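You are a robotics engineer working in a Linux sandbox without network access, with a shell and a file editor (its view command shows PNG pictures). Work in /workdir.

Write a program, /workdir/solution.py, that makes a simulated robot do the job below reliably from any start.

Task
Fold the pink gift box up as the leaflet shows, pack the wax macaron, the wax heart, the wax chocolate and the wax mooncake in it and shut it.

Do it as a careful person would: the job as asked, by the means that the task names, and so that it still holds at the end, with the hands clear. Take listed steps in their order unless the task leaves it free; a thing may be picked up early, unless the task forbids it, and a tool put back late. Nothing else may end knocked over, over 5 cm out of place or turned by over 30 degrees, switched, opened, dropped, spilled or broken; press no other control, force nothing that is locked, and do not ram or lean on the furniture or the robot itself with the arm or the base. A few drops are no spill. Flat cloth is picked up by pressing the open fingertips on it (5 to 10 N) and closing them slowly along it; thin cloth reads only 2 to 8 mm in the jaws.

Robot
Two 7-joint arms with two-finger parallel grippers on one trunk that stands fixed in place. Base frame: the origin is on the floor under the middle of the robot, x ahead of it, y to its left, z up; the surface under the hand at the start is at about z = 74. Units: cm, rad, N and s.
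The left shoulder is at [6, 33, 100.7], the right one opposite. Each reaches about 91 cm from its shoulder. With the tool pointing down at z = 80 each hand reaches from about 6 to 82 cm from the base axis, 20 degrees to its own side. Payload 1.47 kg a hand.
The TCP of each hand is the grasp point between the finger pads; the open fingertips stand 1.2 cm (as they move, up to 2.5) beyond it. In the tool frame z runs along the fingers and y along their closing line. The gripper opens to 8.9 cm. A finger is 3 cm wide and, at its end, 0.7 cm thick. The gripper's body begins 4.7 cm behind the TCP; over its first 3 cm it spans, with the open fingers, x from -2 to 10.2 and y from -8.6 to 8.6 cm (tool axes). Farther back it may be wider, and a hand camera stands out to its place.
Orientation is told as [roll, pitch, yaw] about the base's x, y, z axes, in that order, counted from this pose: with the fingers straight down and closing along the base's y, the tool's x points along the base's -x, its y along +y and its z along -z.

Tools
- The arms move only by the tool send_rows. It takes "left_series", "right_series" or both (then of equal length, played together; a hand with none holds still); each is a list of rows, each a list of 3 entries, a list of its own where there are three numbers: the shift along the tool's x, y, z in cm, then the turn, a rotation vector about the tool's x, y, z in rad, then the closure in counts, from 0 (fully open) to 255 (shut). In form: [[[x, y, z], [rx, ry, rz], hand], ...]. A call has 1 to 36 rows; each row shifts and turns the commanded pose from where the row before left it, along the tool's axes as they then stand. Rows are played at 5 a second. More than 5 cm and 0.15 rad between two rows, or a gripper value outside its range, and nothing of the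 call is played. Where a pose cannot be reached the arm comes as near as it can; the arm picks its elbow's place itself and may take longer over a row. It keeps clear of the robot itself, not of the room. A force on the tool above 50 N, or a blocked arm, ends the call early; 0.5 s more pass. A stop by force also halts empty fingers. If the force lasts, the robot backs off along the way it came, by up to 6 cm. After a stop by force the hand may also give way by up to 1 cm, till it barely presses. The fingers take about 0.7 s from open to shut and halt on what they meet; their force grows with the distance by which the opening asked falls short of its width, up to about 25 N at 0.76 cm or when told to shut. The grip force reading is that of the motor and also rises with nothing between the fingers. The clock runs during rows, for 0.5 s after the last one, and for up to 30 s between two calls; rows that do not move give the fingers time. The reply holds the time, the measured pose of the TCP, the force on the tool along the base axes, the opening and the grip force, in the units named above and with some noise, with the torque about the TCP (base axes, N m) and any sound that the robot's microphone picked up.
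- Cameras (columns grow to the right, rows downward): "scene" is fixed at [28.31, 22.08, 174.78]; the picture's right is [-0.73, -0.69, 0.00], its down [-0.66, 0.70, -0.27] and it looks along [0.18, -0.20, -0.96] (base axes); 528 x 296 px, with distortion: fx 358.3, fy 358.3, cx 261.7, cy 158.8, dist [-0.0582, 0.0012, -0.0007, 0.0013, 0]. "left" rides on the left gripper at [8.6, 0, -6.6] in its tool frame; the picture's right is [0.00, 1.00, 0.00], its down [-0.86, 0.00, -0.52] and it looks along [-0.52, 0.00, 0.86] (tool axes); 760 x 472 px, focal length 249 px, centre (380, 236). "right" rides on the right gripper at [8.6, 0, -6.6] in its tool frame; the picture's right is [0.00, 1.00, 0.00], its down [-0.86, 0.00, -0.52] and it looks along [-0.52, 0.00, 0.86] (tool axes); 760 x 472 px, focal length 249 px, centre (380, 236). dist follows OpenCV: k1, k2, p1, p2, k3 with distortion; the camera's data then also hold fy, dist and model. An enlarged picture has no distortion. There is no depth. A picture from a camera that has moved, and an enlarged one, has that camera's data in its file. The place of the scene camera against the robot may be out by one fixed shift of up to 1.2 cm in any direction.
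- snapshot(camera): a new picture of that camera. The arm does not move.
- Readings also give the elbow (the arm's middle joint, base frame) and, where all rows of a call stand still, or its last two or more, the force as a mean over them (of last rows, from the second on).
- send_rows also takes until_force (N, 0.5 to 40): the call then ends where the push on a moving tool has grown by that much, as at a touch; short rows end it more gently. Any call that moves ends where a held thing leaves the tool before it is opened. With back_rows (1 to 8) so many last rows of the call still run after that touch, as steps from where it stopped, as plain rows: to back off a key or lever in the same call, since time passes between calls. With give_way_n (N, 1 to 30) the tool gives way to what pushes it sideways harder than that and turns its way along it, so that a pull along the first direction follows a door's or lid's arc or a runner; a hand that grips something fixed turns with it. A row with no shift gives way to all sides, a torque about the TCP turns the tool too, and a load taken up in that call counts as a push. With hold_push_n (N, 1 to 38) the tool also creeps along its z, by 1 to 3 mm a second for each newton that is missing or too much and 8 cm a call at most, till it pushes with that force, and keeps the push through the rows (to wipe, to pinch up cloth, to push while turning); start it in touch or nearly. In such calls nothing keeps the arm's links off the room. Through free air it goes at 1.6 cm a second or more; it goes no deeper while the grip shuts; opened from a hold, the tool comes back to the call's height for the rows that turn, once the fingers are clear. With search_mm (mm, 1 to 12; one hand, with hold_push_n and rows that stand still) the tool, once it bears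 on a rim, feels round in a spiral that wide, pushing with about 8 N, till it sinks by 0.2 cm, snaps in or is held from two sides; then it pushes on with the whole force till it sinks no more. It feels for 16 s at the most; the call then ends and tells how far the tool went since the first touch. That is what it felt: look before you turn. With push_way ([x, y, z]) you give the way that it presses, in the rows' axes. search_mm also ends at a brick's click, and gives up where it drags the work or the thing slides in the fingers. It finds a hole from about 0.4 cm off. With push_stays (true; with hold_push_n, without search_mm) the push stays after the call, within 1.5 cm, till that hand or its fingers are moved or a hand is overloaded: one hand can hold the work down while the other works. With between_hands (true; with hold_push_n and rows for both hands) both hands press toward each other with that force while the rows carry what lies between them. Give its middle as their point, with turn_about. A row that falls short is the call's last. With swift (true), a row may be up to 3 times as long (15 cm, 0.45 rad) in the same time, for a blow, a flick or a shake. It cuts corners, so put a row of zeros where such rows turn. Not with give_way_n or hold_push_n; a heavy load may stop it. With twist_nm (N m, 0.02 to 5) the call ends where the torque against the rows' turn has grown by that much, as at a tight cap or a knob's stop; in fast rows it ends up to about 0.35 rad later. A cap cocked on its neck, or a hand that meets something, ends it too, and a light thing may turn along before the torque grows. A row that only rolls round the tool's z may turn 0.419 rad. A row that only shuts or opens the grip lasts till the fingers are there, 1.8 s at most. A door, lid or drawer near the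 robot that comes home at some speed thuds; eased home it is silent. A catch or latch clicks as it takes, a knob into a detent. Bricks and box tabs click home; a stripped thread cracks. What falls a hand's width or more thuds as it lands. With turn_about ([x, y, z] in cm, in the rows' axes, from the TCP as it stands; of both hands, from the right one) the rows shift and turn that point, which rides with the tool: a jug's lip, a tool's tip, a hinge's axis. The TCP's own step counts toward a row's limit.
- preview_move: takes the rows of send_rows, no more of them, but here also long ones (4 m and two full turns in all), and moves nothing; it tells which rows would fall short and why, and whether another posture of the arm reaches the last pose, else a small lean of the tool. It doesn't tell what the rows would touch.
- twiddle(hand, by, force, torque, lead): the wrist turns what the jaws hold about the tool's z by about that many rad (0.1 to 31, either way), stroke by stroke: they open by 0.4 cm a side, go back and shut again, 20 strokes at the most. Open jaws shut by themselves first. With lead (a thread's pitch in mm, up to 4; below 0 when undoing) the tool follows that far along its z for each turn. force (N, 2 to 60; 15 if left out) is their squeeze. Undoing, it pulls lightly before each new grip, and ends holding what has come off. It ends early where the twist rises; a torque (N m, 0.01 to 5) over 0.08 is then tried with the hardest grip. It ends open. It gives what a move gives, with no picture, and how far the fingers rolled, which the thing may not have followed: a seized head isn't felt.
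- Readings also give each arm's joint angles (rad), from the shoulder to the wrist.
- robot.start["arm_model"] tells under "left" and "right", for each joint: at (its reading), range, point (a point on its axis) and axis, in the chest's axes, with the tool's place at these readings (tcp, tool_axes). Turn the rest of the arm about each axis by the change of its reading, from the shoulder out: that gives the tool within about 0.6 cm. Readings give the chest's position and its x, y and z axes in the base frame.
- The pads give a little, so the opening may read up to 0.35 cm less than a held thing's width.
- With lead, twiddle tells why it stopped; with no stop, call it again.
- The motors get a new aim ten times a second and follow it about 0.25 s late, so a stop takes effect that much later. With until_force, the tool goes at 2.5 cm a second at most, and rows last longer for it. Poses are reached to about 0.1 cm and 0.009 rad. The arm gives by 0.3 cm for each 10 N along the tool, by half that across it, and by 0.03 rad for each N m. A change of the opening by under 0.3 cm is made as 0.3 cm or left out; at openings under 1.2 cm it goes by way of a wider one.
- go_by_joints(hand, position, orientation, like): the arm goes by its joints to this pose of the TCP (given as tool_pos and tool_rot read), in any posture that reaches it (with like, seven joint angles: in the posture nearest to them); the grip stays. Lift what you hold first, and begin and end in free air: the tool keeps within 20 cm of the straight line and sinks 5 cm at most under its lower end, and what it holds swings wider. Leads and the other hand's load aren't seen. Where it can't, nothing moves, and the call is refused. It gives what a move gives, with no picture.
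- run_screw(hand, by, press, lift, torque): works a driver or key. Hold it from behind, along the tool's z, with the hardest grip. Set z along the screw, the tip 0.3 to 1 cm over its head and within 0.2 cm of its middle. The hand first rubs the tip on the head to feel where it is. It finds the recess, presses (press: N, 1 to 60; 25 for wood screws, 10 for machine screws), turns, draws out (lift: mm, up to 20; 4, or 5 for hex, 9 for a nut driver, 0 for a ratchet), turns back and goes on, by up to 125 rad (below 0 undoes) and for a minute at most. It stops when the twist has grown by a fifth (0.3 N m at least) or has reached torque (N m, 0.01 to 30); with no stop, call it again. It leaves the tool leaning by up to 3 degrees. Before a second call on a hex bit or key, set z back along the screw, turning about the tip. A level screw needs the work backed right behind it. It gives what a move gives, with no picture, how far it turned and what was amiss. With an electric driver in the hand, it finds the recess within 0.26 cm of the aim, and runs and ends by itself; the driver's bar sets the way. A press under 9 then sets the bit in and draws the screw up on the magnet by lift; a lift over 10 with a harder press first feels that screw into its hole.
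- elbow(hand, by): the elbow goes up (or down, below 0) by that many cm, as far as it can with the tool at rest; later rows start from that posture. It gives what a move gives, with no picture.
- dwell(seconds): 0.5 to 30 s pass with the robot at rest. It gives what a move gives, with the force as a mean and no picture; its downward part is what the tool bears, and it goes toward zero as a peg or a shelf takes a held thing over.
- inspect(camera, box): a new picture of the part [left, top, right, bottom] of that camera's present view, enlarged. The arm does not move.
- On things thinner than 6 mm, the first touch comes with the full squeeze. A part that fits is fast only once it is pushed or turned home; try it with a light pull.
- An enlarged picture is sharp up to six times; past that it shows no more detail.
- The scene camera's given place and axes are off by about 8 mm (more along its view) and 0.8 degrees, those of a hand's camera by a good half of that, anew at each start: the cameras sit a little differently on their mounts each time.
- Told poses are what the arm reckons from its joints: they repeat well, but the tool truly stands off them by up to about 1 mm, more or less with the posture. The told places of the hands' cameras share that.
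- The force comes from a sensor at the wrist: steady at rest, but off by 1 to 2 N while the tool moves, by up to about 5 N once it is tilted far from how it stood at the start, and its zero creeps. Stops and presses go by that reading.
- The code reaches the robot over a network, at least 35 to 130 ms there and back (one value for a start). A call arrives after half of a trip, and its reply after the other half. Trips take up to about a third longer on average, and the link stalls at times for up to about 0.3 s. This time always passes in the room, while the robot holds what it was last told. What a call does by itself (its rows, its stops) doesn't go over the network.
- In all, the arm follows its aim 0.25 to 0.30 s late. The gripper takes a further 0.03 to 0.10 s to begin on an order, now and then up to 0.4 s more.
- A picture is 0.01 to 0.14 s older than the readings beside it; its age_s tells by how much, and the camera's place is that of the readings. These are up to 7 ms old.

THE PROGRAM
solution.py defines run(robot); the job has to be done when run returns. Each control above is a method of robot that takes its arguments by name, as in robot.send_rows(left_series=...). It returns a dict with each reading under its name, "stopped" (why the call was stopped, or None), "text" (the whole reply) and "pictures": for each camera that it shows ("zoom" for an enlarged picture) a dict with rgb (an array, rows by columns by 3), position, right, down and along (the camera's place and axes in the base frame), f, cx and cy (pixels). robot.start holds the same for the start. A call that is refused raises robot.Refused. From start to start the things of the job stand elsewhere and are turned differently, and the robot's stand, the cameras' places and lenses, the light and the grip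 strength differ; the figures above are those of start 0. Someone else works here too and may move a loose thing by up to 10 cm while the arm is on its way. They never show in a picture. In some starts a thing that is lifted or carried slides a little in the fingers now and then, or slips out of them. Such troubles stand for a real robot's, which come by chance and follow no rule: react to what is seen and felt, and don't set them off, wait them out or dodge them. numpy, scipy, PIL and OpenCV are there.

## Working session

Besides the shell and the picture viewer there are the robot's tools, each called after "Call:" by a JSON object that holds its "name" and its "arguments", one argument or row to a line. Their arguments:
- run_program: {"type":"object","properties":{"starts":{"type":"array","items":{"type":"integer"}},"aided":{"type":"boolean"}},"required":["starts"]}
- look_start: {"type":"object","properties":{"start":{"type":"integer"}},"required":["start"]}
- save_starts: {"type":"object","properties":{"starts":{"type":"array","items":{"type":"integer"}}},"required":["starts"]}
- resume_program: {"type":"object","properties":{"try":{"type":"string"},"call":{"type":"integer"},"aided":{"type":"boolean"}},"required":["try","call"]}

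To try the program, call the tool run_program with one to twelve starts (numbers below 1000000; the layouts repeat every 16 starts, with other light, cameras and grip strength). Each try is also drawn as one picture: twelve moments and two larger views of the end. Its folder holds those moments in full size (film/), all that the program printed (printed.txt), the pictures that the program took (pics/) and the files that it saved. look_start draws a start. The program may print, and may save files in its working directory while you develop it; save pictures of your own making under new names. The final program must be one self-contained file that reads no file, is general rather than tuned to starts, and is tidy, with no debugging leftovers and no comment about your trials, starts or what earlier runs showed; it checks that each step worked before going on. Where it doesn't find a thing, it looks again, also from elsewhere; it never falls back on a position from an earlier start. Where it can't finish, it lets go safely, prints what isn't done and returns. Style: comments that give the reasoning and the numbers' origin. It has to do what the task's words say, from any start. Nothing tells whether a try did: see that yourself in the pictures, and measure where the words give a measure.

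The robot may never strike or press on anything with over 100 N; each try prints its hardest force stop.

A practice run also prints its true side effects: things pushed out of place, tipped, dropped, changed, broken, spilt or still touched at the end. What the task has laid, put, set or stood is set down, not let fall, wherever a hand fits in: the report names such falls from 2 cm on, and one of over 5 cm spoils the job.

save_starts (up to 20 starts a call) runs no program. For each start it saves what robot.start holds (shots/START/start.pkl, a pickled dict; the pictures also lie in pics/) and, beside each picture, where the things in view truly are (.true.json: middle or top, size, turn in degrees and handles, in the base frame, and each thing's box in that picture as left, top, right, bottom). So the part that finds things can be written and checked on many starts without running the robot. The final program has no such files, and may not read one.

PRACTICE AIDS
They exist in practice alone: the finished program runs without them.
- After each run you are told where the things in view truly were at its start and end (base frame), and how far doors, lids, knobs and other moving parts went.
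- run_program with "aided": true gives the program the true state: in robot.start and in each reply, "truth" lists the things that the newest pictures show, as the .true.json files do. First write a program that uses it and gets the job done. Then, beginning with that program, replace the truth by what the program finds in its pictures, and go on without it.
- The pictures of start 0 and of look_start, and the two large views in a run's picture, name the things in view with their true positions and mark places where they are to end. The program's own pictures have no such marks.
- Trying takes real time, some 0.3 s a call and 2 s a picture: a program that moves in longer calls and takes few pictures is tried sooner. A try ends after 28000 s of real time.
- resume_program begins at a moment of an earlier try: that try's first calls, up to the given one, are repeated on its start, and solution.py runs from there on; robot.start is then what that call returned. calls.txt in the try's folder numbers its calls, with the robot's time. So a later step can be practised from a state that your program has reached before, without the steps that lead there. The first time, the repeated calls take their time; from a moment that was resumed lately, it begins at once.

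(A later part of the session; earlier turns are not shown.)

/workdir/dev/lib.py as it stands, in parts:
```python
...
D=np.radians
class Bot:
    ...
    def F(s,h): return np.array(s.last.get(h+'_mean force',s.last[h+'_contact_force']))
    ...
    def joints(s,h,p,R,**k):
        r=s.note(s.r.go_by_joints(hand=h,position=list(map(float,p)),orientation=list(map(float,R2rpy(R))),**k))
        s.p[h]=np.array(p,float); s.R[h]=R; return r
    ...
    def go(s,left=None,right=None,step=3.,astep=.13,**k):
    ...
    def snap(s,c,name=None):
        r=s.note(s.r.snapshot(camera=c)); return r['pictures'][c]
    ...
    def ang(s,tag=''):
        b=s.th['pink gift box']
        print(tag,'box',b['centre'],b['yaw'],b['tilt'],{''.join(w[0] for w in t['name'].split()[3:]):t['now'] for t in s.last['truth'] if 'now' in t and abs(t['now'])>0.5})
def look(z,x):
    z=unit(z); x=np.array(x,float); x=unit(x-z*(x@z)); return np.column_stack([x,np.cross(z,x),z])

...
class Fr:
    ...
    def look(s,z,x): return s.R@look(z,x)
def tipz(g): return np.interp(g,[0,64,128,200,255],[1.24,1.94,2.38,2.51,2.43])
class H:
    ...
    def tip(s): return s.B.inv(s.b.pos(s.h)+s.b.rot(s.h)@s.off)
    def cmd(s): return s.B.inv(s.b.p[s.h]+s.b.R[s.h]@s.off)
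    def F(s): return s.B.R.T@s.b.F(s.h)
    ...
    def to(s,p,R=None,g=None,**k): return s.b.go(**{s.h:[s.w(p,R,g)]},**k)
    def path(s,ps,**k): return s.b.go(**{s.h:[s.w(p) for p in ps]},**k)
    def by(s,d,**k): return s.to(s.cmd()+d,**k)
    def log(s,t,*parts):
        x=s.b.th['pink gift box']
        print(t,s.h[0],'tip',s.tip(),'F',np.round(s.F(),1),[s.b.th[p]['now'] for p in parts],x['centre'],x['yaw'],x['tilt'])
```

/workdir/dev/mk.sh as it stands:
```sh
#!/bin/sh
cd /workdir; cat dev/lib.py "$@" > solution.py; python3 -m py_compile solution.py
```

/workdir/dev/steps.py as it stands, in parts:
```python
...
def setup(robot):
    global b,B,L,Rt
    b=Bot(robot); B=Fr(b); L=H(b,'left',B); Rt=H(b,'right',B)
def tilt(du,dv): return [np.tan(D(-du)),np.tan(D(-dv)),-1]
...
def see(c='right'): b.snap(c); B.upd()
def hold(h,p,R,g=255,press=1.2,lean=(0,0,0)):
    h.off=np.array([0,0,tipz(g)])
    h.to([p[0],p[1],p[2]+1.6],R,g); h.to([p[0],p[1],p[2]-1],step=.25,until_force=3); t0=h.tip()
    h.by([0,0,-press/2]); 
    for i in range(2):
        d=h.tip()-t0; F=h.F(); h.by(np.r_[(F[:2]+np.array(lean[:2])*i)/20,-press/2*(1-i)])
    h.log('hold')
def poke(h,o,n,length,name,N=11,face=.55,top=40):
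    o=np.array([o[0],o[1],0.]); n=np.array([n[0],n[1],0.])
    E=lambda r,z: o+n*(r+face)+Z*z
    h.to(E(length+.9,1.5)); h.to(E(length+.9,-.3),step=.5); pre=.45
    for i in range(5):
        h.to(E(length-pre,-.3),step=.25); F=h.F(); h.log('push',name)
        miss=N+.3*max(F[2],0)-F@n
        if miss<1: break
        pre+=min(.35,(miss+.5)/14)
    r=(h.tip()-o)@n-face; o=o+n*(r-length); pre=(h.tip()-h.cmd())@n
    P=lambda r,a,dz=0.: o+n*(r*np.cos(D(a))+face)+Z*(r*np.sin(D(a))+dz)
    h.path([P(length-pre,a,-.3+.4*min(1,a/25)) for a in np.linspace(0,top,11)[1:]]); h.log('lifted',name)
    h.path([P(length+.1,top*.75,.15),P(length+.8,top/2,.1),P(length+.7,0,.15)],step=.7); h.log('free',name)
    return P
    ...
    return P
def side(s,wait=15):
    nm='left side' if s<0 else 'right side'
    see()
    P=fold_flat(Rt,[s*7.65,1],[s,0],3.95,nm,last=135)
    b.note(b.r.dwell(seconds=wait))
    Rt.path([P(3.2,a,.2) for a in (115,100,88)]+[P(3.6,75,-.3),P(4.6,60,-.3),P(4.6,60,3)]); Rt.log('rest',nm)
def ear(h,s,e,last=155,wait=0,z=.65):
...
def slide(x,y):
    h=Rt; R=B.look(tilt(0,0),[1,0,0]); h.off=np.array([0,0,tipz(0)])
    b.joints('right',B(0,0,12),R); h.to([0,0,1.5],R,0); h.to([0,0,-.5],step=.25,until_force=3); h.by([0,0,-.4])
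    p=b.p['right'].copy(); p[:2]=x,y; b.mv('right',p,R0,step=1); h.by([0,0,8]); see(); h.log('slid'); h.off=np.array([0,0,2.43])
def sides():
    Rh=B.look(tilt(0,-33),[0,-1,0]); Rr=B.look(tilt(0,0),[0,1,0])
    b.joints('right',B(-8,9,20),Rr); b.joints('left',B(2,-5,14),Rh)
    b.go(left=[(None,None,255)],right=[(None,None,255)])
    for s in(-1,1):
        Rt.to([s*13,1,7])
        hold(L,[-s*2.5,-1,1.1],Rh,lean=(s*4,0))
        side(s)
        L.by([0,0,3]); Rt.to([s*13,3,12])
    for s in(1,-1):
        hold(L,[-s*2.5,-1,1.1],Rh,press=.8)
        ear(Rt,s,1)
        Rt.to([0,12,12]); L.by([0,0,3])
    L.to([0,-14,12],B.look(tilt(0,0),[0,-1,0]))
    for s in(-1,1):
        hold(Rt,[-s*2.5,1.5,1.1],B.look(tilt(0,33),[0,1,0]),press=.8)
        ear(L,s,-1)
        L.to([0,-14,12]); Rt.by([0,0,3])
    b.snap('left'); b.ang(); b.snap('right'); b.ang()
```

```bash
cd /workdir; head -30 runs/018_start2/printed.txt; tail -3 runs/018_start2/calls.txt
```

```text
slid r tip [-0.47 -0.65  7.88] F [ 0.3  0.1 -0.1] [] [51.5, -4.7, 74.1] 179.0 0
hold l tip [ 2.42 -0.94  1.13] F [ 3.2 -1.  17.7] [] [51.7, -4.8, 74.1] 179.0 0
push r tip [-12.1    1.05   0.01] F [-7.5 -1.5  2.1] [0.1] [51.7, -4.8, 74.1] 178.0 0
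push r tip [-11.95   1.23   0.02] F [-10.2   0.1   0.9] [0.1] [51.6, -4.9, 74.1] 178.0 0
push r tip [-11.86   1.28   0.02] F [-11.1   0.6   0.9] [0.1] [51.5, -4.9, 74.1] 178.0 0
lifted r tip [-10.94   1.39   2.5 ] F [-8.3  1.9  1.7] [40.1] [51.4, -4.9, 74.1] 177.0 0
free r tip [-12.56   1.05   0.17] F [0.2 0.1 0.1] [14.5] [51.4, -4.9, 74.1] 177.0 0
60 r tip [-10.06   1.16   2.95] F [-4.7  0.4  3.2] [71.0] [51.4, -4.9, 74.1] 177.0 0
over r tip [-5.73  1.08  2.7 ] F [-2.8  0.1  1.3] [132.2] [51.4, -4.9, 74.1] 177.0 0
rest r tip [-10.13   1.08   6.98] F [0.1 0.2 0. ] [80.0] [51.4, -4.9, 74.1] 177.0 0
hold l tip [-2.56 -0.96  1.17] F [-4.1  0.9 13.7] [] [51.5, -4.9, 74.1] 177.0 0
push r tip [12.17  0.84  0.01] F [9.  0.3 9.9] [0.2] [51.5, -4.9, 74.1] 177.0 0
push r tip [12.1   0.85  0.02] F [14.8  2.3 13. ] [0.2] [51.5, -4.9, 74.1] 177.0 0
lifted r tip [10.7   0.99  2.15] F [0.1 0.3 0.1] [0.0] [51.7, -4.9, 74.1] 178.0 0
free r tip [12.87  1.05  0.06] F [-0.   0.1  0.2] [0.0] [51.7, -4.9, 74.1] 178.0 0
60 r tip [10.05  0.99  2.62] F [-0.1  0.2 -0.2] [0.0] [51.7, -4.9, 74.1] 178.0 0
over r tip [5.9  0.99 2.56] F [-0.1 -0.   0.3] [0.0] [51.7, -4.9, 74.1] 178.0 0
rest r tip [10.59  1.03  6.9 ] F [-0.1 -0.2 -0.2] [0.0] [51.6, -4.9, 74.1] 178.0 0
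hold l tip [-2.62 -0.98  1.16] F [-0.5 -0.  10.5] [] [51.6, -4.9, 74.1] 178.0 0
over r tip [4.74 2.99 0.63] F [-0.2  0.2 -0.2] [0.2, 0.1] [51.6, -4.9, 74.1] 178.0 0
rest r tip [6.1  9.48 6.98] F [-0.2  0.2 -0.1] [0.2, 0.1] [51.6, -4.9, 74.1] 178.0 0
hold l tip [ 2.45 -0.9   1.15] F [ 0.5  0.8 11.9] [] [51.5, -4.9, 74.1] 179.0 0
over r tip [-4.63  3.09  0.57] F [0.4 0.8 0.1] [149.2, 75.2] [51.5, -4.9, 74.1] 179.0 0
rest r tip [-5.84  9.55  7.03] F [ 0.  -0.1 -0.3] [75.9, 75.1] [51.5, -4.9, 74.1] 179.0 0
hold r tip [2.53 1.55 1.09] F [-0.2 -0.3 13.5] [] [51.5, -4.8, 74.1] 179.0 0
over l tip [-4.59 -3.08  0.68] F [ 0.5 -0.5  0.4] [149.0, 74.7] [51.5, -4.8, 74.1] 179.0 0
rest l tip [-5.85 -9.6   6.96] F [-0.1 -0.3 -0.1] [76.2, 74.5] [51.5, -4.8, 74.1] 179.0 0
hold r tip [-2.55  1.48  1.08] F [ 1.3  0.1 13.2] [] [51.4, -4.8, 74.1] 179.0 0
over l tip [ 4.72 -3.1   0.59] F [ 0.  -0.3 -0.1] [0.0, 0.1] [51.4, -4.8, 74.1] 179.0 0
rest l tip [ 6.08 -9.6   6.96] F [ 0.2 -0.1  0.4] [0.0, 0.1] [51.4, -4.8, 74.1] 179.0 0
98 175.2 s send_rows
99 175.3 s snapshot
100 175.3 s snapshot
```

```bash
cd /workdir; sed -n 28,50p runs/018_start2/calls.txt | tr '\n' ';'; cat > dev/e08.py <<'E'
def run(robot):
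    setup(robot); slide(53,-4)
    Rh=B.look(tilt(0,-33),[0,-1,0]); Rr=B.look(tilt(0,0),[0,1,0])
    b.joints('right',B(8,9,20),Rr); b.joints('left',B(2,-5,14),Rh)
    b.go(left=[(None,None,255)],right=[(None,None,255)])
    hold(L,[1,-1,1.1],Rh,press=1.4,lean=(4,0))
    s=1; nm='right side'; h=Rt; length=3.95
    Rt.to([s*13,1,7]); see()
    o=np.array([7.65,1,0.]); n=np.array([1.,0,0])
    P=lambda r,a,dz=0.,dn=0.: o+n*(r*np.cos(D(a))+.55+dn)+Z*(r*np.sin(D(a))+dz)
    for lean,z0,pre in((0,0,.7),(10,.1,.7),(20,.1,.7)):
        print('lean',lean,z0,pre); see()
        h.to(P(length+.9,0,1.5),B.look(tilt(lean,0),[0,1,0])); h.to(P(length+.9,0,z0),step=.5); h.log('free',nm)
        h.to(P(length-pre,0,z0),step=.25); h.log('push',nm); L.log('   holder')
        for a in (4,8,12,16,19):
            h.to(P(length-pre,a,z0)); h.log(a,nm)
        L.log('   holder')
        h.path([P(length+.9,12,z0),P(length+.9,0,1.5)],step=.7); h.log('free',nm)
E
dev/mk.sh dev/steps.py dev/e08.py
```

```text
28 60.5 s send_rows;29 61.4 s send_rows;30 62.5 s send_rows;31 65.0 s send_rows;32 66.0 s send_rows;33 68.2 s send_rows;34 68.9 s send_rows;35 69.7 s send_rows;36 70.4 s send_rows;37 70.5 s snapshot;38 71.4 s send_rows;39 72.8 s send_rows;40 74.5 s send_rows;41 75.5 s send_rows;42 78.1 s send_rows;43 80.0 s send_rows;44 82.4 s send_rows;45 84.7 s send_rows;46 100.3 s dwell;47 102.2 s send_rows;48 103.7 s send_rows;49 104.8 s send_rows;50 106.3 s send_rows;
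```

Call:
{"name": "run_program", "arguments": {
  "starts": [2],
  "aided": true
}}

```text
start 2: the program ran to its end; ended at 56 s after 47 calls; force stops 0; side effects: sweet box is still touched; picture: runs/019_start2/film.png
truly, at the start (base frame, cm): pink gift box middle [48.9, -6.1, 74.1], turned 177.0 degrees; wax macaron middle [53.3, 21.7, 75.0], turned -23.0 degrees; pink gift box inside top [48.9, -6.3, 74.3], turned 177.0 degrees; wax heart middle [69.8, 13.6, 74.9], turned -86.0 degrees; wax chocolate middle [51.3, -37.0, 74.8], turned 177.0 degrees; wax mooncake middle [69.6, -29.9, 74.9], turned -21.0 degrees; core pin middle [47.0, 30.5, 77.3], turned -90.0 degrees; pink gift box inner wall middle [49.5, 6.3, 74.1], turned to 0.0 degrees (shut 90.0, open 0.0); pink gift box right lid wing middle [39.5, -21.1, 74.1], turned to 0.0 degrees (shut 90.0, open 0.0); pink gift box wall top middle [49.4, 4.1, 74.1], turned to -0.0 degrees (shut 90.0, open 0.0); pink gift box right front ear middle [39.7, 2.4, 74.1], turned to -0.0 degrees (shut 90.0, open 0.0); pink gift box lid middle [48.1, -21.3, 74.1], turned to -0.0 degrees (shut 90.0, open 0.0); pink gift box front wall middle [49.3, 1.8, 74.1], turned to -0.0 degrees (shut 90.0, open 0.0); core pin middle [47.0, 34.5, 77.3], turned -90.0 degrees; pink gift box lid flap middle [47.7, -28.2, 74.1], turned to 0.0 degrees (shut 90.0, open 0.0); pink gift box right back ear middle [38.9, -13.4, 74.1], turned to 0.0 degrees (shut 90.0, open 0.0)
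truly, at the end (base frame, cm): pink gift box middle [52.7, -4.5, 74.1], turned 180.0 degrees; wax macaron middle [53.3, 21.7, 75.0], turned -23.0 degrees; pink gift box inside top [52.7, -4.6, 74.3], turned 180.0 degrees; wax heart middle [69.8, 13.6, 74.9], turned -86.0 degrees; wax chocolate middle [51.3, -37.0, 74.8], turned 177.0 degrees; wax mooncake middle [69.6, -29.9, 74.9], turned -21.0 degrees; pink gift box right side middle [43.1, -4.4, 74.1], turned to 0.0 degrees (shut 90.0, open 0.0); pink gift box front wall middle [52.8, 3.4, 74.2], turned to 0.3 degrees (shut 90.0, open 0.0); pink gift box wall top middle [52.8, 5.7, 74.2], turned to -0.0 degrees (shut 90.0, open 0.0); pink gift box right back ear middle [43.1, -12.2, 74.2], turned to 0.2 degrees (shut 90.0, open 0.0); pink gift box inner wall middle [52.8, 7.9, 74.2], turned to -0.0 degrees (shut 90.0, open 0.0); pink gift box right front ear middle [43.2, 3.6, 74.2], turned to 0.1 degrees (shut 90.0, open 0.0); pink gift box back wall middle [52.7, -12.4, 74.2], turned to 0.1 degrees (shut 90.0, open 0.0); pink gift box left side middle [62.3, -4.5, 74.2], turned to 0.2 degrees (shut 90.0, open 0.0); pink gift box left front ear middle [62.4, 3.5, 74.2], turned to 0.0 degrees (shut 90.0, open 0.0); pink gift box left back ear middle [62.2, -12.3, 74.2], turned to 0.2 degrees (shut 90.0, open 0.0)
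truly, parts that move: pink gift box inner wall turns from 90 (shut) to 0 (open) degrees: 0 at the start, 0 to 0 on the way, -0 at the end; pink gift box right lid wing turns from 90 (shut) to 0 (open) degrees: 0 at the start, 0 to 0 on the way, 0 at the end; pink gift box wall top turns from 90 (shut) to 0 (open) degrees: -0 at the start, -0 to -0 on the way, -0 at the end; pink gift box right front ear turns from 90 (shut) to 0 (open) degrees: -0 at the start, -0 to 0.1 on the way, 0.1 at the end; pink gift box lid turns from 90 (shut) to 0 (open) degrees: -0 at the start, -0.1 to -0 on the way, -0.1 at the end; pink gift box front wall turns from 90 (shut) to 0 (open) degrees: -0 at the start, -0 to 0.3 on the way, 0.3 at the end; pink gift box lid flap turns from 90 (shut) to 0 (open) degrees: 0 at the start, 0 to 0 on the way, 0 at the end; pink gift box right back ear turns from 90 (shut) to 0 (open) degrees: 0 at the start, 0 to 0.2 on the way, 0.2 at the end
n 0 0 0.7
free r tip [13.03  0.93  0.06] F [-0.1  0.1  0.3] [0.2] [52.6, -4.6, 74.1] 179.0 0
push r tip [11.99  0.95  0.02] F [12.5  0.9  4.7] [0.1] [52.7, -4.6, 74.1] 179.0 0
   holder l tip [ 0.91 -1.1   1.17] F [-4.4  1.3 17.3] [] [52.7, -4.6, 74.1] 179.0 0
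4 r tip [11.98  0.95  0.02] F [10.6  2.   0.4] [0.1] [52.7, -4.5, 74.1] 179.0 0
8 r tip [11.93  0.95  0.31] F [10.   1.9 -0.7] [4.3] [52.7, -4.5, 74.1] 179.0 0
12 r tip [11.84  0.97  0.47] F [ 9.8  1.4 -0.7] [6.6] [52.8, -4.5, 74.1] 180.0 0
16 r tip [11.79  0.98  0.7 ] F [ 9.6  1.7 -1.3] [10.1] [52.8, -4.5, 74.1] 180.0 0
19 r tip [11.76  0.97  0.84] F [ 9.2  1.9 -1.5] [12.2] [52.8, -4.5, 74.1] 180.0 0
   holder l tip [ 0.83 -1.16  1.16] F [-5.9  1.4 16.7] [] [52.8, -4.5, 74.1] 180.0 0
free r tip [13.07  0.94  1.56] F [-0.1  0.1  0. ] [0.0] [52.8, -4.5, 74.1] 180.0 0
lean 10 0.1 0.7
free r tip [13.03  0.93  0.14] F [-0.1  0.1  0.1] [0.0] [52.8, -4.5, 74.1] 180.0 0
push r tip [11.43  0.91  0.33] F [1.9 0.2 3.5] [-0.0] [52.8, -4.5, 74.1] 180.0 0
   holder l tip [ 1.05 -1.08  1.16] F [-5.1  1.2 17.2] [] [52.8, -4.5, 74.1] 180.0 0
4 r tip [11.42  0.91  0.34] F [-0.1  0.5  0.4] [0.0] [52.8, -4.5, 74.1] 180.0 0
8 r tip [11.34  0.89  0.61] F [-0.   0.2 -0.2] [0.0] [52.7, -4.5, 74.1] 180.0 0
12 r tip [11.38  0.89  0.79] F [-0.1  0.2 -0.1] [0.0] [52.7, -4.5, 74.1] 180.0 0
16 r tip [11.28  0.9   1.08] F [0.1 0.2 0. ] [0.0] [52.7, -4.5, 74.1] 180.0 0
19 r tip [11.2   0.91  1.22] F [-0.1  0.1 -0.1] [0.0] [52.7, -4.5, 74.1] 180.0 0
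   holder l tip [ 1.06 -1.08  1.15] F [-5.   1.2 16.9] [] [52.7, -4.5, 74.1] 180.0 0
free r tip [13.02  0.9   1.55] F [0.1 0.1 0.1] [0.0] [52.7, -4.5, 74.1] 180.0 0
lean 20 0.1 0.7
free r tip [13.09  0.9   0.16] F [-0.   0.1  0.5] [0.0] [52.7, -4.5, 74.1] 180.0 0
push r tip [11.49  0.9   0.26] F [2.  0.7 3.8] [-0.0] [52.7, -4.5, 74.1] 180.0 0
   holder l tip [ 0.98 -1.08  1.14] F [-4.5  0.8 17.5] [] [52.7, -4.5, 74.1] 180.0 0
4 r tip [11.43  0.91  0.31] F [-0.2  0.2  0.5] [0.0] [52.7, -4.5, 74.1] 180.0 0
8 r tip [11.44  0.91  0.56] F [-0.3  0.2 -0.1] [0.0] [52.7, -4.5, 74.1] 180.0 0
12 r tip [11.35  0.88  0.76] F [-0.2  0.2 -0.1] [0.0] [52.7, -4.5, 74.1] 180.0 0
16 r tip [11.36  0.87  1.01] F [-0.2  0.3 -0.4] [0.0] [52.7, -4.5, 74.1] 180.0 0
19 r tip [11.26  0.87  1.14] F [-0.1 -0.  -0.1] [0.0] [52.7, -4.5, 74.1] 180.0 0
   holder l tip [ 0.99 -1.08  1.14] F [-4.3  0.7 17.6] [] [52.7, -4.5, 74.1] 180.0 0
free r tip [13.1   0.89  1.5 ] F [-0.3  0.2 -0.2] [0.0] [52.7, -4.5, 74.1] 180.0 0
```

```bash
cd /workdir; head -14 runs/019_start2/printed.txt
```

```text
slid r tip [-0.54 -0.46  7.86] F [-0.1  0.3 -0.2] [] [52.5, -4.5, 74.2] 179.0 0
hold l tip [ 0.85 -0.96  1.16] F [-3.   1.5 17.9] [] [52.6, -4.6, 74.1] 179.0 0
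lean 0 0 0.7
free r tip [13.03  0.93  0.06] F [-0.1  0.1  0.3] [0.2] [52.6, -4.6, 74.1] 179.0 0
push r tip [11.99  0.95  0.02] F [12.5  0.9  4.7] [0.1] [52.7, -4.6, 74.1] 179.0 0
   holder l tip [ 0.91 -1.1   1.17] F [-4.4  1.3 17.3] [] [52.7, -4.6, 74.1] 179.0 0
4 r tip [11.98  0.95  0.02] F [10.6  2.   0.4] [0.1] [52.7, -4.5, 74.1] 179.0 0
8 r tip [11.93  0.95  0.31] F [10.   1.9 -0.7] [4.3] [52.7, -4.5, 74.1] 179.0 0
12 r tip [11.84  0.97  0.47] F [ 9.8  1.4 -0.7] [6.6] [52.8, -4.5, 74.1] 180.0 0
16 r tip [11.79  0.98  0.7 ] F [ 9.6  1.7 -1.3] [10.1] [52.8, -4.5, 74.1] 180.0 0
19 r tip [11.76  0.97  0.84] F [ 9.2  1.9 -1.5] [12.2] [52.8, -4.5, 74.1] 180.0 0
   holder l tip [ 0.83 -1.16  1.16] F [-5.9  1.4 16.7] [] [52.8, -4.5, 74.1] 180.0 0
free r tip [13.07  0.94  1.56] F [-0.1  0.1  0. ] [0.0] [52.8, -4.5, 74.1] 180.0 0
lean 10 0.1 0.7
```

```bash
cd /workdir; cat > dev/e09.py <<'E'
def run(robot):
    setup(robot); h=Rt; name='right side'; see()
    o=np.array([7.65,1,0.]); n=np.array([1.,0,0]); length=3.95; face=.55
    E=lambda r,z: o+n*(r+face)+Z*z
    h.to(E(length+.9,1.5)); h.to(E(length+.9,-.3),step=.5); h.log('down',name)
    for pre in(.45,.8): h.to(E(length-pre,-.3),step=.25); h.log('push',name); print(b.last['right_tool_rot'],b.last['right_width'])
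    P=lambda r,a,dz=0.: o+n*(r*np.cos(D(a))+face)+Z*(r*np.sin(D(a))+dz)
    for a in np.linspace(0,40,11)[1:]:
        h.to(P(length-.75,a,-.3+.4*min(1,a/25))); h.log(a,name); print('    ',np.round(L.F(),1),L.tip(),b.last['right_tool_rot'],b.last['right_width'])
E
dev/mk.sh dev/steps.py dev/e09.py
```

```text
(no output)
```

Call:
{"name": "resume_program", "arguments": {
  "try": "018_start2",
  "call": 37,
  "aided": true
}}

```text
start 2: the program ran to its end; ended at 83 s after 15 calls; force stops 0; side effects: sweet box is still touched; picture: runs/020_start2/film.png
truly, at the start (base frame, cm): pink gift box middle [48.9, -6.1, 74.1], turned 177.0 degrees; wax macaron middle [53.3, 21.7, 75.0], turned -23.0 degrees; pink gift box inside top [48.9, -6.3, 74.3], turned 177.0 degrees; wax heart middle [69.8, 13.6, 74.9], turned -86.0 degrees; wax chocolate middle [51.3, -37.0, 74.8], turned 177.0 degrees; wax mooncake middle [69.6, -29.9, 74.9], turned -21.0 degrees; core pin middle [47.0, 30.5, 77.3], turned -90.0 degrees; pink gift box inner wall middle [49.5, 6.3, 74.1], turned to 0.0 degrees (shut 90.0, open 0.0); pink gift box right lid wing middle [39.5, -21.1, 74.1], turned to 0.0 degrees (shut 90.0, open 0.0); pink gift box wall top middle [49.4, 4.1, 74.1], turned to -0.0 degrees (shut 90.0, open 0.0); pink gift box right front ear middle [39.7, 2.4, 74.1], turned to -0.0 degrees (shut 90.0, open 0.0); pink gift box lid middle [48.1, -21.3, 74.1], turned to -0.0 degrees (shut 90.0, open 0.0); pink gift box front wall middle [49.3, 1.8, 74.1], turned to -0.0 degrees (shut 90.0, open 0.0); core pin middle [47.0, 34.5, 77.3], turned -90.0 degrees; pink gift box lid flap middle [47.7, -28.2, 74.1], turned to 0.0 degrees (shut 90.0, open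 0.0); pink gift box right back ear middle [38.9, -13.4, 74.1], turned to 0.0 degrees (shut 90.0, open 0.0)
truly, at the end (base frame, cm): pink gift box middle [51.7, -4.9, 74.1], turned 178.0 degrees; wax macaron middle [53.3, 21.7, 75.0], turned -23.0 degrees; pink gift box inside top [51.7, -5.1, 74.3], turned 178.0 degrees; wax heart middle [69.8, 13.6, 74.9], turned -86.0 degrees; wax chocolate middle [51.3, -37.0, 74.8], turned 177.0 degrees; wax mooncake middle [69.6, -29.9, 74.9], turned -21.0 degrees; pink gift box right side middle [42.1, -4.6, 74.1], turned to 0.0 degrees (shut 90.0, open 0.0); pink gift box left side middle [59.7, -5.2, 76.1], turned to 79.9 degrees (shut 90.0, open 0.0); pink gift box front wall middle [51.9, 3.0, 74.2], turned to 0.2 degrees (shut 90.0, open 0.0); pink gift box left front ear middle [59.9, 2.8, 76.1], turned to -0.7 degrees (shut 90.0, open 0.0); pink gift box wall top middle [52.0, 5.2, 74.2], turned to -0.0 degrees (shut 90.0, open 0.0); pink gift box right back ear middle [41.8, -12.4, 74.2], turned to 0.2 degrees (shut 90.0, open 0.0); pink gift box right front ear middle [42.3, 3.4, 74.2], turned to 0.0 degrees (shut 90.0, open 0.0); pink gift box inner wall middle [52.1, 7.5, 74.2], turned to -0.0 degrees (shut 90.0, open 0.0); pink gift box back wall middle [51.4, -12.8, 74.2], turned to 0.1 degrees (shut 90.0, open 0.0); pink gift box left back ear middle [59.4, -13.0, 76.0], turned to -0.7 degrees (shut 90.0, open 0.0)
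truly, parts that move: pink gift box inner wall turns from 90 (shut) to 0 (open) degrees: 0 at the start, 0 to 0 on the way, -0 at the end; pink gift box right lid wing turns from 90 (shut) to 0 (open) degrees: 0 at the start, 0 to 0 on the way, 0 at the end; pink gift box wall top turns from 90 (shut) to 0 (open) degrees: -0 at the start, -0 to -0 on the way, -0 at the end; pink gift box right front ear turns from 90 (shut) to 0 (open) degrees: -0 at the start, -0 to -0 on the way, 0 at the end; pink gift box lid turns from 90 (shut) to 0 (open) degrees: -0 at the start, -0 to -0 on the way, -0 at the end; pink gift box front wall turns from 90 (shut) to 0 (open) degrees: -0 at the start, -0 to 0.3 on the way, 0.2 at the end; pink gift box lid flap turns from 90 (shut) to 0 (open) degrees: 0 at the start, 0 to 0 on the way, 0 at the end; pink gift box right back ear turns from 90 (shut) to 0 (open) degrees: 0 at the start, 0 to 0.2 on the way, 0.2 at the end
down r tip [13.06  0.92  0.02] F [2.9 2.4 8.8] [0.3] [51.5, -4.9, 74.1] 177.0 0
push r tip [12.17  0.8   0.02] F [ 9.5  0.3 10.2] [0.2] [51.5, -4.9, 74.1] 177.0 0
[0.009, 0.0, 1.555] 0.0
push r tip [12.08  0.8   0.01] F [15.5  2.4 13.3] [0.2] [51.5, -4.9, 74.1] 177.0 0
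[0.016, 0.001, 1.557] 0.0
4.0 r tip [12.06  0.81  0.01] F [11.  -0.1  4.1] [0.3] [51.5, -4.9, 74.1] 177.0 0
     [-4.2  0.6 13.8] [-2.73 -1.19  1.17] [0.014, 0.001, 1.557] 0.0
8.0 r tip [11.89  1.02  0.04] F [8.  0.9 0.3] [0.6] [51.7, -4.9, 74.1] 178.0 0
     [-5.5  1.3 12.7] [-2.76 -1.22  1.17] [0.01, 0.005, 1.553] 0.0
12.0 r tip [11.87  1.    0.32] F [ 7.4  0.2 -0.7] [4.7] [51.7, -4.9, 74.1] 178.0 0
     [-5.3  1.2 12.9] [-2.77 -1.22  1.17] [0.01, 0.005, 1.553] 0.0
16.0 r tip [11.81  1.09  0.55] F [ 6.9  1.  -1.6] [8.3] [51.7, -4.9, 74.1] 178.0 0
     [-5.4  1.3 12.9] [-2.79 -1.22  1.17] [0.011, 0.007, 1.553] 0.0
20.0 r tip [11.77  1.06  0.8 ] F [ 7.5  1.6 -0.9] [11.3] [51.7, -4.9, 74.1] 178.0 0
     [-5.7  1.4 12.9] [-2.79 -1.22  1.17] [0.012, 0.009, 1.553] 0.0
24.0 r tip [11.14  0.93  1.38] F [-0.1  0.1  0.4] [-0.0] [51.7, -4.9, 74.1] 178.0 0
     [-4.6  1.  13.7] [-2.76 -1.19  1.15] [0.0, 0.003, 1.55] 0.0
28.0 r tip [11.04  0.96  1.6 ] F [-0.   0.4 -0.2] [-0.0] [51.7, -4.9, 74.1] 178.0 0
     [-4.6  1.  13.4] [-2.76 -1.19  1.15] [-0.002, 0.004, 1.551] 0.0
32.0 r tip [10.96  0.99  1.8 ] F [-0.2  0.1 -0.3] [0.0] [51.7, -4.9, 74.1] 178.0 0
     [-4.6  1.  13.4] [-2.75 -1.19  1.15] [0.0, 0.004, 1.551] 0.0
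36.0 r tip [10.86  1.    1.93] F [ 0.1  0.4 -0.4] [0.0] [51.7, -4.9, 74.1] 178.0 0
     [-4.5  0.8 13.5] [-2.75 -1.19  1.15] [0.0, 0.004, 1.551] 0.0
40.0 r tip [10.74  0.93  2.22] F [ 0.1  0.3 -0.1] [0.0] [51.7, -4.9, 74.1] 178.0 0
     [-4.5  0.8 13.4] [-2.75 -1.19  1.15] [0.0, 0.004, 1.551] 0.0
```

```bash
cd /workdir; cat > dev/e09.py <<'E'
def run(robot):
    setup(robot); h=Rt; name='right side'; see()
    o=np.array([7.65,1,0.]); n=np.array([1.,0,0]); length=3.95
    g=128; w=8.89*(1-g/255)
    R=B.look(tilt(5,0),[0,1,0]); sg=np.sign((B.R.T@R[:,1])@n); h.off=np.array([0,sg*w/2,tipz(g)])
    E=lambda r,z: o+n*r+Z*z
    h.to(E(length+.9,2.5),R,g)
    P=lambda r,a,dz=0.: o+n*(r*np.cos(D(a)))+Z*(r*np.sin(D(a))+dz)
    for pre in(.3,.45,.6):
        h.to(E(length+.7,1.5)); h.to(E(length+.7,0),step=.5); h.log('down',name)
        h.to(E(length-pre,0),step=.25); h.log('push',name); print(b.last['right_width'])
        for a in (4,8,12,16,20,24,28):
            h.to(P(length-pre,a,0)); h.log(a,name)
            if abs(h.F()[0])<1: break
        h.path([P(length+.9,12,0),P(length+.9,0,1.5)],step=.7); h.log('free',name)
        if b.th[name]['now']>3: break
E
dev/mk.sh dev/steps.py dev/e09.py
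```

```text
(no output)
```

Call:
{"name": "resume_program", "arguments": {
  "try": "018_start2",
  "call": 37,
  "aided": true
}}

```text
start 2: the program ran to its end; ended at 98 s after 30 calls; force stops 0; side effects: sweet box is still touched; picture: runs/021_start2/film.png
truly, at the start (base frame, cm): pink gift box middle [48.9, -6.1, 74.1], turned 177.0 degrees; wax macaron middle [53.3, 21.7, 75.0], turned -23.0 degrees; pink gift box inside top [48.9, -6.3, 74.3], turned 177.0 degrees; wax heart middle [69.8, 13.6, 74.9], turned -86.0 degrees; wax chocolate middle [51.3, -37.0, 74.8], turned 177.0 degrees; wax mooncake middle [69.6, -29.9, 74.9], turned -21.0 degrees; core pin middle [47.0, 30.5, 77.3], turned -90.0 degrees; pink gift box inner wall middle [49.5, 6.3, 74.1], turned to 0.0 degrees (shut 90.0, open 0.0); pink gift box right lid wing middle [39.5, -21.1, 74.1], turned to 0.0 degrees (shut 90.0, open 0.0); pink gift box wall top middle [49.4, 4.1, 74.1], turned to -0.0 degrees (shut 90.0, open 0.0); pink gift box right front ear middle [39.7, 2.4, 74.1], turned to -0.0 degrees (shut 90.0, open 0.0); pink gift box lid middle [48.1, -21.3, 74.1], turned to -0.0 degrees (shut 90.0, open 0.0); pink gift box front wall middle [49.3, 1.8, 74.1], turned to -0.0 degrees (shut 90.0, open 0.0); core pin middle [47.0, 34.5, 77.3], turned -90.0 degrees; pink gift box lid flap middle [47.7, -28.2, 74.1], turned to 0.0 degrees (shut 90.0, open 0.0); pink gift box right back ear middle [38.9, -13.4, 74.1], turned to 0.0 degrees (shut 90.0, open 0.0)
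truly, at the end (base frame, cm): pink gift box middle [51.6, -4.9, 74.1], turned 177.0 degrees; wax macaron middle [53.3, 21.7, 75.0], turned -23.0 degrees; pink gift box inside top [51.6, -5.1, 74.3], turned 177.0 degrees; wax heart middle [69.8, 13.6, 74.9], turned -86.0 degrees; wax chocolate middle [51.3, -37.0, 74.8], turned 177.0 degrees; wax mooncake middle [69.6, -29.9, 74.9], turned -21.0 degrees; pink gift box right side middle [42.0, -4.4, 74.3], turned to 3.7 degrees (shut 90.0, open 0.0); pink gift box left side middle [59.5, -5.3, 76.1], turned to 79.9 degrees (shut 90.0, open 0.0); pink gift box front wall middle [51.9, 3.0, 74.2], turned to 0.2 degrees (shut 90.0, open 0.0); pink gift box left front ear middle [59.9, 2.7, 76.1], turned to -0.7 degrees (shut 90.0, open 0.0); pink gift box right back ear middle [41.6, -12.2, 74.3], turned to 0.2 degrees (shut 90.0, open 0.0); pink gift box wall top middle [52.0, 5.3, 74.2], turned to -0.0 degrees (shut 90.0, open 0.0); pink gift box right front ear middle [42.4, 3.5, 74.3], turned to 0.0 degrees (shut 90.0, open 0.0); pink gift box inner wall middle [52.1, 7.5, 74.2], turned to -0.0 degrees (shut 90.0, open 0.0); pink gift box back wall middle [51.2, -12.8, 74.1], turned to 0.0 degrees (shut 90.0, open 0.0); pink gift box left back ear middle [59.2, -13.1, 76.0], turned to -0.7 degrees (shut 90.0, open 0.0)
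truly, parts that move: pink gift box inner wall turns from 90 (shut) to 0 (open) degrees: 0 at the start, 0 to 0 on the way, -0 at the end; pink gift box right lid wing turns from 90 (shut) to 0 (open) degrees: 0 at the start, 0 to 0 on the way, 0 at the end; pink gift box wall top turns from 90 (shut) to 0 (open) degrees: -0 at the start, -0 to -0 on the way, -0 at the end; pink gift box right front ear turns from 90 (shut) to 0 (open) degrees: -0 at the start, -0 to -0 on the way, 0 at the end; pink gift box lid turns from 90 (shut) to 0 (open) degrees: -0 at the start, -0 to -0 on the way, -0 at the end; pink gift box front wall turns from 90 (shut) to 0 (open) degrees: -0 at the start, -0 to 0.2 on the way, 0.2 at the end; pink gift box lid flap turns from 90 (shut) to 0 (open) degrees: 0 at the start, 0 to 0 on the way, 0 at the end; pink gift box right back ear turns from 90 (shut) to 0 (open) degrees: 0 at the start, 0 to 0.2 on the way, 0.2 at the end
down r tip [12.29  1.05  0.05] F [-0.1  0.1  0.1] [0.3] [51.5, -4.9, 74.1] 177.0 0
push r tip [11.44  1.07  0.03] F [2.6 1.6 1.3] [0.1] [51.5, -4.9, 74.1] 177.0 0
4.52
4 r tip [11.42  1.04  0.14] F [ 2.9  0.7 -0.7] [1.7] [51.5, -4.9, 74.1] 177.0 0
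8 r tip [11.44  1.04  0.36] F [ 3.   0.5 -1.5] [5.0] [51.5, -4.9, 74.1] 177.0 0
12 r tip [11.19  1.    0.78] F [-0.2  0.2 -0.1] [0.1] [51.5, -4.9, 74.1] 177.0 0
free r tip [12.51  1.05  1.48] F [-0.2  0.3 -0.1] [0.1] [51.5, -4.9, 74.1] 177.0 0
down r tip [12.26  1.04  0.03] F [-0.4  0.6  1.1] [0.1] [51.5, -4.9, 74.1] 177.0 0
push r tip [11.42  1.03  0.02] F [5.2 0.1 1.2] [0.1] [51.5, -4.9, 74.1] 177.0 0
4.56
4 r tip [11.41  1.03  0.15] F [ 5.2 -0.2 -0.6] [2.1] [51.5, -4.9, 74.1] 177.0 0
8 r tip [11.4   1.03  0.35] F [ 4.6 -0.2 -1.3] [4.9] [51.5, -4.9, 74.1] 177.0 0
12 r tip [11.36  1.02  0.58] F [ 5.2 -0.1 -1.8] [8.5] [51.5, -4.9, 74.1] 177.0 0
16 r tip [11.29  1.08  0.79] F [ 5.4  0.  -2.3] [11.1] [51.5, -4.9, 74.1] 177.0 0
20 r tip [11.26  1.08  0.96] F [ 5.   1.  -2.4] [12.6] [51.5, -4.9, 74.1] 177.0 0
24 r tip [10.86  1.06  1.45] F [0.1 0.1 0.1] [-0.0] [51.5, -4.9, 74.1] 177.0 0
free r tip [12.47  1.03  1.5 ] F [-0.1  0.4 -0.5] [-0.0] [51.5, -4.9, 74.1] 177.0 0
down r tip [12.24  0.99  0.05] F [-0.2  0.1  0.4] [0.0] [51.5, -4.9, 74.1] 177.0 0
push r tip [11.38  1.04  0.02] F [8.2 1.8 3.1] [-0.0] [51.5, -4.9, 74.1] 177.0 0
4.64
4 r tip [11.39  1.02  0.07] F [ 7.1  0.8 -0.4] [0.8] [51.5, -4.9, 74.1] 177.0 0
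8 r tip [11.33  1.05  0.32] F [ 7.6  0.6 -0.5] [4.4] [51.5, -4.9, 74.1] 177.0 0
12 r tip [11.31  1.05  0.5 ] F [ 7.3  0.7 -1.1] [7.0] [51.5, -4.9, 74.1] 177.0 0
16 r tip [11.29  1.08  0.68] F [ 7.   0.6 -1.3] [9.8] [51.5, -4.9, 74.1] 177.0 0
20 r tip [11.21  1.12  0.93] F [ 6.9  0.5 -2.3] [13.4] [51.5, -4.9, 74.1] 177.0 0
24 r tip [11.14  1.07  1.08] F [ 7.5  1.7 -2.2] [16.0] [51.6, -4.9, 74.1] 177.0 0
28 r tip [11.02  1.07  1.36] F [ 7.4  0.9 -1.7] [20.2] [51.6, -4.9, 74.1] 177.0 0
free r tip [12.48  1.04  1.52] F [0.3 0.2 0. ] [3.7] [51.6, -4.9, 74.1] 177.0 0
```

```bash
cd /workdir
python3 - <<'E'
import re
s=open('dev/steps.py').read()
a=s.index('def poke'); e=s.index('def side(')
s=s[:a]+'''def wid(g): return 8.89*(1-g/255)
def gof(w): return 255*(1-w/8.89)
def finger(h,R,n,g):
    """drive the hand by the pad corner of the finger on the side n"""
    h.off=np.array([0,np.sign((B.R.T@R[:,1])@n)*wid(g)/2,tipz(g)])
def poke(h,o,n,x,length,name,N=10,top=40):
    o=np.array([o[0],o[1],0.]); n=np.array([n[0],n[1],0.])
    R=B.look(tilt(*5*n[:2]),x); finger(h,R,n,128)
    E=lambda r,z: o+n*r+Z*z
    h.to(E(length+.7,2.5),R,128); h.to(E(length+.7,-.05),step=.5); pre=.6
    P=lambda r,a,dz=0.: o+n*(r*np.cos(D(a)))+Z*(r*np.sin(D(a))+dz)
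    h.to(E(length-pre,-.05),step=.25)
    for i in range(6):
        F=h.F(); h.log('push',name)
        miss=N-F@n+.5*max(F[2],0)
        if miss<1 and i: break
        pre+=np.clip(miss/13,0,.4); h.to(P(length-pre,0,-.05+.04*np.clip(F[2]-1,-1,4)),step=.25)
    o=o+n*((h.tip()-o)@n-length); pre=(h.tip()-h.cmd())@n; dz=h.cmd()[2]
    h.path([P(length-pre,a,dz+.25*min(1,a/20)) for a in np.linspace(0,top,11)[1:]]); h.log('lifted',name)
    h.path([P(length+.1,top*.75,.15),P(length+.8,top/2,.1),P(length+.7,top/2,2)],step=.7); h.log('free',name)
    h.off=np.array([0,0,2.43]); Q=lambda r,a,dz=0.: P(r,a,dz)+n*.55
    h.to(Q(length+.7,top/2,2),B.look(tilt(0,0),x),255); h.to(Q(length+.7,0,.15))
    return Q
def fold_flat(h,o,n,x,length,name,last=168,N=10):
    P=poke(h,o,n,x,length,name,N)
    arc=lambda aa:[P(length-.3*min(1,(90-a)/40),a,-.6) for a in aa]
    h.path(arc(range(12,61,6))); h.log('60',name)
    h.path(arc(range(66,91,6))+[P(length-.7,a,.15+.15*abs(np.cos(D(a)))) for a in np.linspace(100,last,4)]); h.log('over',name)
    return P
'''+s[e:]
s=s.replace("fold_flat(Rt,[s*7.65,1],[s,0],3.95","fold_flat(Rt,[s*7.65,1],[s,0],[0,1,0],3.95")
a=s.index('def sides')
s=s[:a]+'''def sides():
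    Rh=B.look(tilt(0,-33),[0,-1,0]); Rr=B.look(tilt(0,0),[0,1,0])
    b.joints('right',B(-8,9,20),Rr); b.joints('left',B(2,-5,14),Rh)
    b.go(left=[(None,None,255)],right=[(None,None,255)])
    hold(L,[0,-1,1.1],Rh,press=1.4)
    for s in(-1,1):
        Rt.to([s*13,3,10])
        side(s)
        ear(Rt,s,1)
        Rt.to([0,12,12])
    L.by([0,0,3]); L.to([0,-14,12],B.look(tilt(0,0),[0,-1,0]))
    hold(Rt,[0,2.5,1.1],B.look(tilt(0,36),[0,1,0]),press=1.3)
    for s in(-1,1):
        ear(L,s,-1)
        L.to([0,-14,12])
    b.snap('left'); b.ang(); b.snap('right'); b.ang()
FW=('front wall','wall top','inner wall','left front ear','left side','right front ear','right side')
def front_up():
    h=L; x=[-1,0,0]; h.to([0,-14,10],B.look(tilt(0,0),x)); see('left')
    P=poke(h,[0,-5.9],[0,-1],x,8.3,'front wall',N=7,top=36)
    for aa in(range(8,41,4),range(44,71,4),range(74,91,4)):
        h.path([P(8.3-.3*min(1,(90-a)/40),a,-.7) for a in aa]); h.log(aa[-1],*FW)
'''
open('dev/steps.py','w').write(s)
E
cat > dev/e07.py <<'E'
def run(robot):
    setup(robot); slide(53,-4); sides(); front_up(); b.snap('left'); b.snap('right'); b.snap('scene')
E
dev/mk.sh dev/steps.py dev/e07.py
```

```text
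(no output)
```

Call:
{"name": "run_program", "arguments": {
  "starts": [2],
  "aided": true
}}

```text
start 2: the program ran to its end; ended at 181 s after 99 calls; force stops 0; side effects: sweet box is still touched; picture: runs/022_start2/film.png
truly, at the start (base frame, cm): pink gift box middle [48.9, -6.1, 74.1], turned 177.0 degrees; wax macaron middle [53.3, 21.7, 75.0], turned -23.0 degrees; pink gift box inside top [48.9, -6.3, 74.3], turned 177.0 degrees; wax heart middle [69.8, 13.6, 74.9], turned -86.0 degrees; wax chocolate middle [51.3, -37.0, 74.8], turned 177.0 degrees; wax mooncake middle [69.6, -29.9, 74.9], turned -21.0 degrees; core pin middle [47.0, 30.5, 77.3], turned -90.0 degrees; pink gift box inner wall middle [49.5, 6.3, 74.1], turned to 0.0 degrees (shut 90.0, open 0.0); pink gift box right lid wing middle [39.5, -21.1, 74.1], turned to 0.0 degrees (shut 90.0, open 0.0); pink gift box wall top middle [49.4, 4.1, 74.1], turned to -0.0 degrees (shut 90.0, open 0.0); pink gift box right front ear middle [39.7, 2.4, 74.1], turned to -0.0 degrees (shut 90.0, open 0.0); pink gift box lid middle [48.1, -21.3, 74.1], turned to -0.0 degrees (shut 90.0, open 0.0); pink gift box front wall middle [49.3, 1.8, 74.1], turned to -0.0 degrees (shut 90.0, open 0.0); core pin middle [47.0, 34.5, 77.3], turned -90.0 degrees; pink gift box lid flap middle [47.7, -28.2, 74.1], turned to 0.0 degrees (shut 90.0, open 0.0); pink gift box right back ear middle [38.9, -13.4, 74.1], turned to 0.0 degrees (shut 90.0, open 0.0)
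truly, at the end (base frame, cm): pink gift box middle [52.4, -4.5, 74.1], turned 178.0 degrees; wax macaron middle [53.3, 21.7, 75.0], turned -23.0 degrees; pink gift box inside top [52.4, -4.6, 74.3], turned 178.0 degrees; wax heart middle [69.8, 13.6, 74.9], turned -86.0 degrees; wax chocolate middle [51.3, -37.0, 74.8], turned 177.0 degrees; wax mooncake middle [69.6, -29.9, 74.9], turned -21.0 degrees; pink gift box back wall middle [52.2, -12.3, 74.1], turned to 0.2 degrees (shut 90.0, open 0.0); pink gift box left back ear middle [58.2, -10.7, 76.6], turned to 79.0 degrees (shut 90.0, open 0.0); pink gift box left side middle [60.6, -4.8, 76.0], turned to 75.4 degrees (shut 90.0, open 0.0); pink gift box left front ear middle [58.5, 1.5, 76.6], turned to 76.1 degrees (shut 90.0, open 0.0); pink gift box front wall middle [52.7, 3.4, 74.2], turned to 0.5 degrees (shut 90.0, open 0.0); pink gift box wall top middle [52.8, 5.7, 74.2], turned to -0.4 degrees (shut 90.0, open 0.0); pink gift box right back ear middle [42.6, -11.9, 74.2], turned to 0.2 degrees (shut 90.0, open 0.0); pink gift box right side middle [42.8, -4.1, 74.2], turned to 0.1 degrees (shut 90.0, open 0.0); pink gift box lid middle [51.9, -19.7, 74.2], turned to -0.1 degrees (shut 90.0, open 0.0); pink gift box inner wall middle [52.9, 7.9, 74.2], turned to -0.1 degrees (shut 90.0, open 0.0)
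truly, parts that move: pink gift box inner wall turns from 90 (shut) to 0 (open) degrees: 0 at the start, -0.2 to 0 on the way, -0.1 at the end; pink gift box right lid wing turns from 90 (shut) to 0 (open) degrees: 0 at the start, 0 to 0 on the way, 0 at the end; pink gift box wall top turns from 90 (shut) to 0 (open) degrees: -0 at the start, -0.5 to -0 on the way, -0.4 at the end; pink gift box right front ear turns from 90 (shut) to 0 (open) degrees: -0 at the start, -0 to 0.1 on the way, 0 at the end; pink gift box lid turns from 90 (shut) to 0 (open) degrees: -0 at the start, -0.1 to -0 on the way, -0.1 at the end; pink gift box front wall turns from 90 (shut) to 0 (open) degrees: -0 at the start, -0 to 0.5 on the way, 0.5 at the end; pink gift box lid flap turns from 90 (shut) to 0 (open) degrees: 0 at the start, 0 to 0 on the way, 0 at the end; pink gift box right back ear turns from 90 (shut) to 0 (open) degrees: 0 at the start, 0 to 0.2 on the way, 0.2 at the end
] 178.0 0
rest r tip [-5.96  9.59  7.05] F [ 0.1  0.  -0.3] [79.1, 73.9] [52.4, -4.6, 74.1] 178.0 0
push r tip [11.11  0.99  0.28] F [3.5 0.4 4.7] [-0.0] [52.4, -4.6, 74.1] 178.0 0
push r tip [10.63  1.05  0.3 ] F [1.  0.3 2.1] [0.0] [52.4, -4.6, 74.1] 178.0 0
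push r tip [10.34  1.06  0.29] F [3.3 0.4 4.7] [-0.0] [52.4, -4.6, 74.1] 178.0 0
push r tip [9.87 1.05 0.31] F [1.3 0.7 2.1] [0.0] [52.4, -4.6, 74.1] 178.0 0
push r tip [9.59 1.07 0.28] F [2.5 0.5 4.3] [-0.0] [52.4, -4.6, 74.1] 178.0 0
push r tip [9.1  1.07 0.29] F [1.4 0.2 2.5] [0.0] [52.4, -4.6, 74.1] 178.0 0
lifted r tip [7.73 1.08 2.9 ] F [-0.   0.2 -0.3] [0.0] [52.4, -4.6, 74.1] 178.0 0
free r tip [9.2  1.11 3.77] F [-0.2  0.2 -0.1] [0.0] [52.4, -4.6, 74.1] 178.0 0
60 r tip [7.15 1.06 2.79] F [-0.2  0.3 -0.1] [0.0] [52.4, -4.6, 74.1] 178.0 0
over r tip [3.17 0.91 2.75] F [3.6 0.1 1.8] [0.0] [52.4, -4.6, 74.1] 178.0 0
rest r tip [7.7  1.08 7.19] F [-0.1  0.5 -0.2] [0.0] [52.4, -4.6, 74.1] 178.0 0
over r tip [4.79 3.07 0.85] F [-0.   0.4 -0.4] [0.2, 0.0] [52.4, -4.6, 74.1] 178.0 0
rest r tip [6.11 9.66 7.2 ] F [-0.1  0.3 -0.1] [0.2, 0.0] [52.4, -4.6, 74.1] 178.0 0
hold r tip [-0.01  2.51  1.12] F [ 1.2  0.  19.5] [] [52.4, -4.4, 74.1] 178.0 0
over l tip [-4.62 -3.06  0.63] F [ 0.4 -0.4  0.4] [149.7, 75.5] [52.4, -4.4, 74.1] 178.0 0
rest l tip [-5.97 -9.54  7.05] F [-0.2 -0.2 -0.2] [76.2, 75.5] [52.4, -4.4, 74.1] 178.0 0
over l tip [ 4.7 -3.1  0.7] F [-0.1 -0.2  0. ] [0.0, 0.1] [52.4, -4.4, 74.1] 178.0 0
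rest l tip [ 6.01 -9.63  6.97] F [-0.3 -0.2 -0.2] [0.0, 0.1] [52.4, -4.4, 74.1] 178.0 0
 box [52.4, -4.4, 74.1] 178.0 0 {'lbe': 79.0, 'ls': 75.5, 'lfe': 76.2}
 box [52.4, -4.4, 74.1] 178.0 0 {'lbe': 79.0, 'ls': 75.5, 'lfe': 76.2}
push l tip [ -0.06 -14.     0.03] F [-0.9 -4.2  0.8] [-0.0] [52.4, -4.4, 74.1] 178.0 0
push l tip [ -0.08 -13.96   0.03] F [ 0.7 -6.8  2. ] [-0.0] [52.4, -4.4, 74.1] 178.0 0
push l tip [ -0.1  -13.96   0.02] F [ 0.6 -7.6  0.6] [-0.0] [52.4, -4.5, 74.1] 178.0 0
lifted l tip [ -0.04 -11.84   4.82] F [ 0.1 -0.3 -0.2] [0.5] [52.4, -4.5, 74.1] 178.0 0
free l tip [ -0.04 -14.3    4.89] F [-0.1 -0.2  0.3] [0.5] [52.4, -4.5, 74.1] 178.0 0
40 l tip [ -0.03 -12.37   4.53] F [-0.1 -0.4  0.1] [0.5, -0.5, -0.1, 76.1, 75.4, 0.0, 0.1] [52.4, -4.5, 74.1] 178.0 0
68 l tip [ 0.01 -9.25  6.96] F [ 0.1 -0.3 -0.1] [0.5, -0.4, -0.1, 76.1, 75.4, 0.0, 0.1] [52.4, -4.5, 74.1] 178.0 0
90 l tip [ 0.01 -6.16  7.66] F [ 0.2 -0.2  0. ] [0.5, -0.4, -0.1, 76.1, 75.4, 0.0, 0.1] [52.4, -4.5, 74.1] 178.0 0
```

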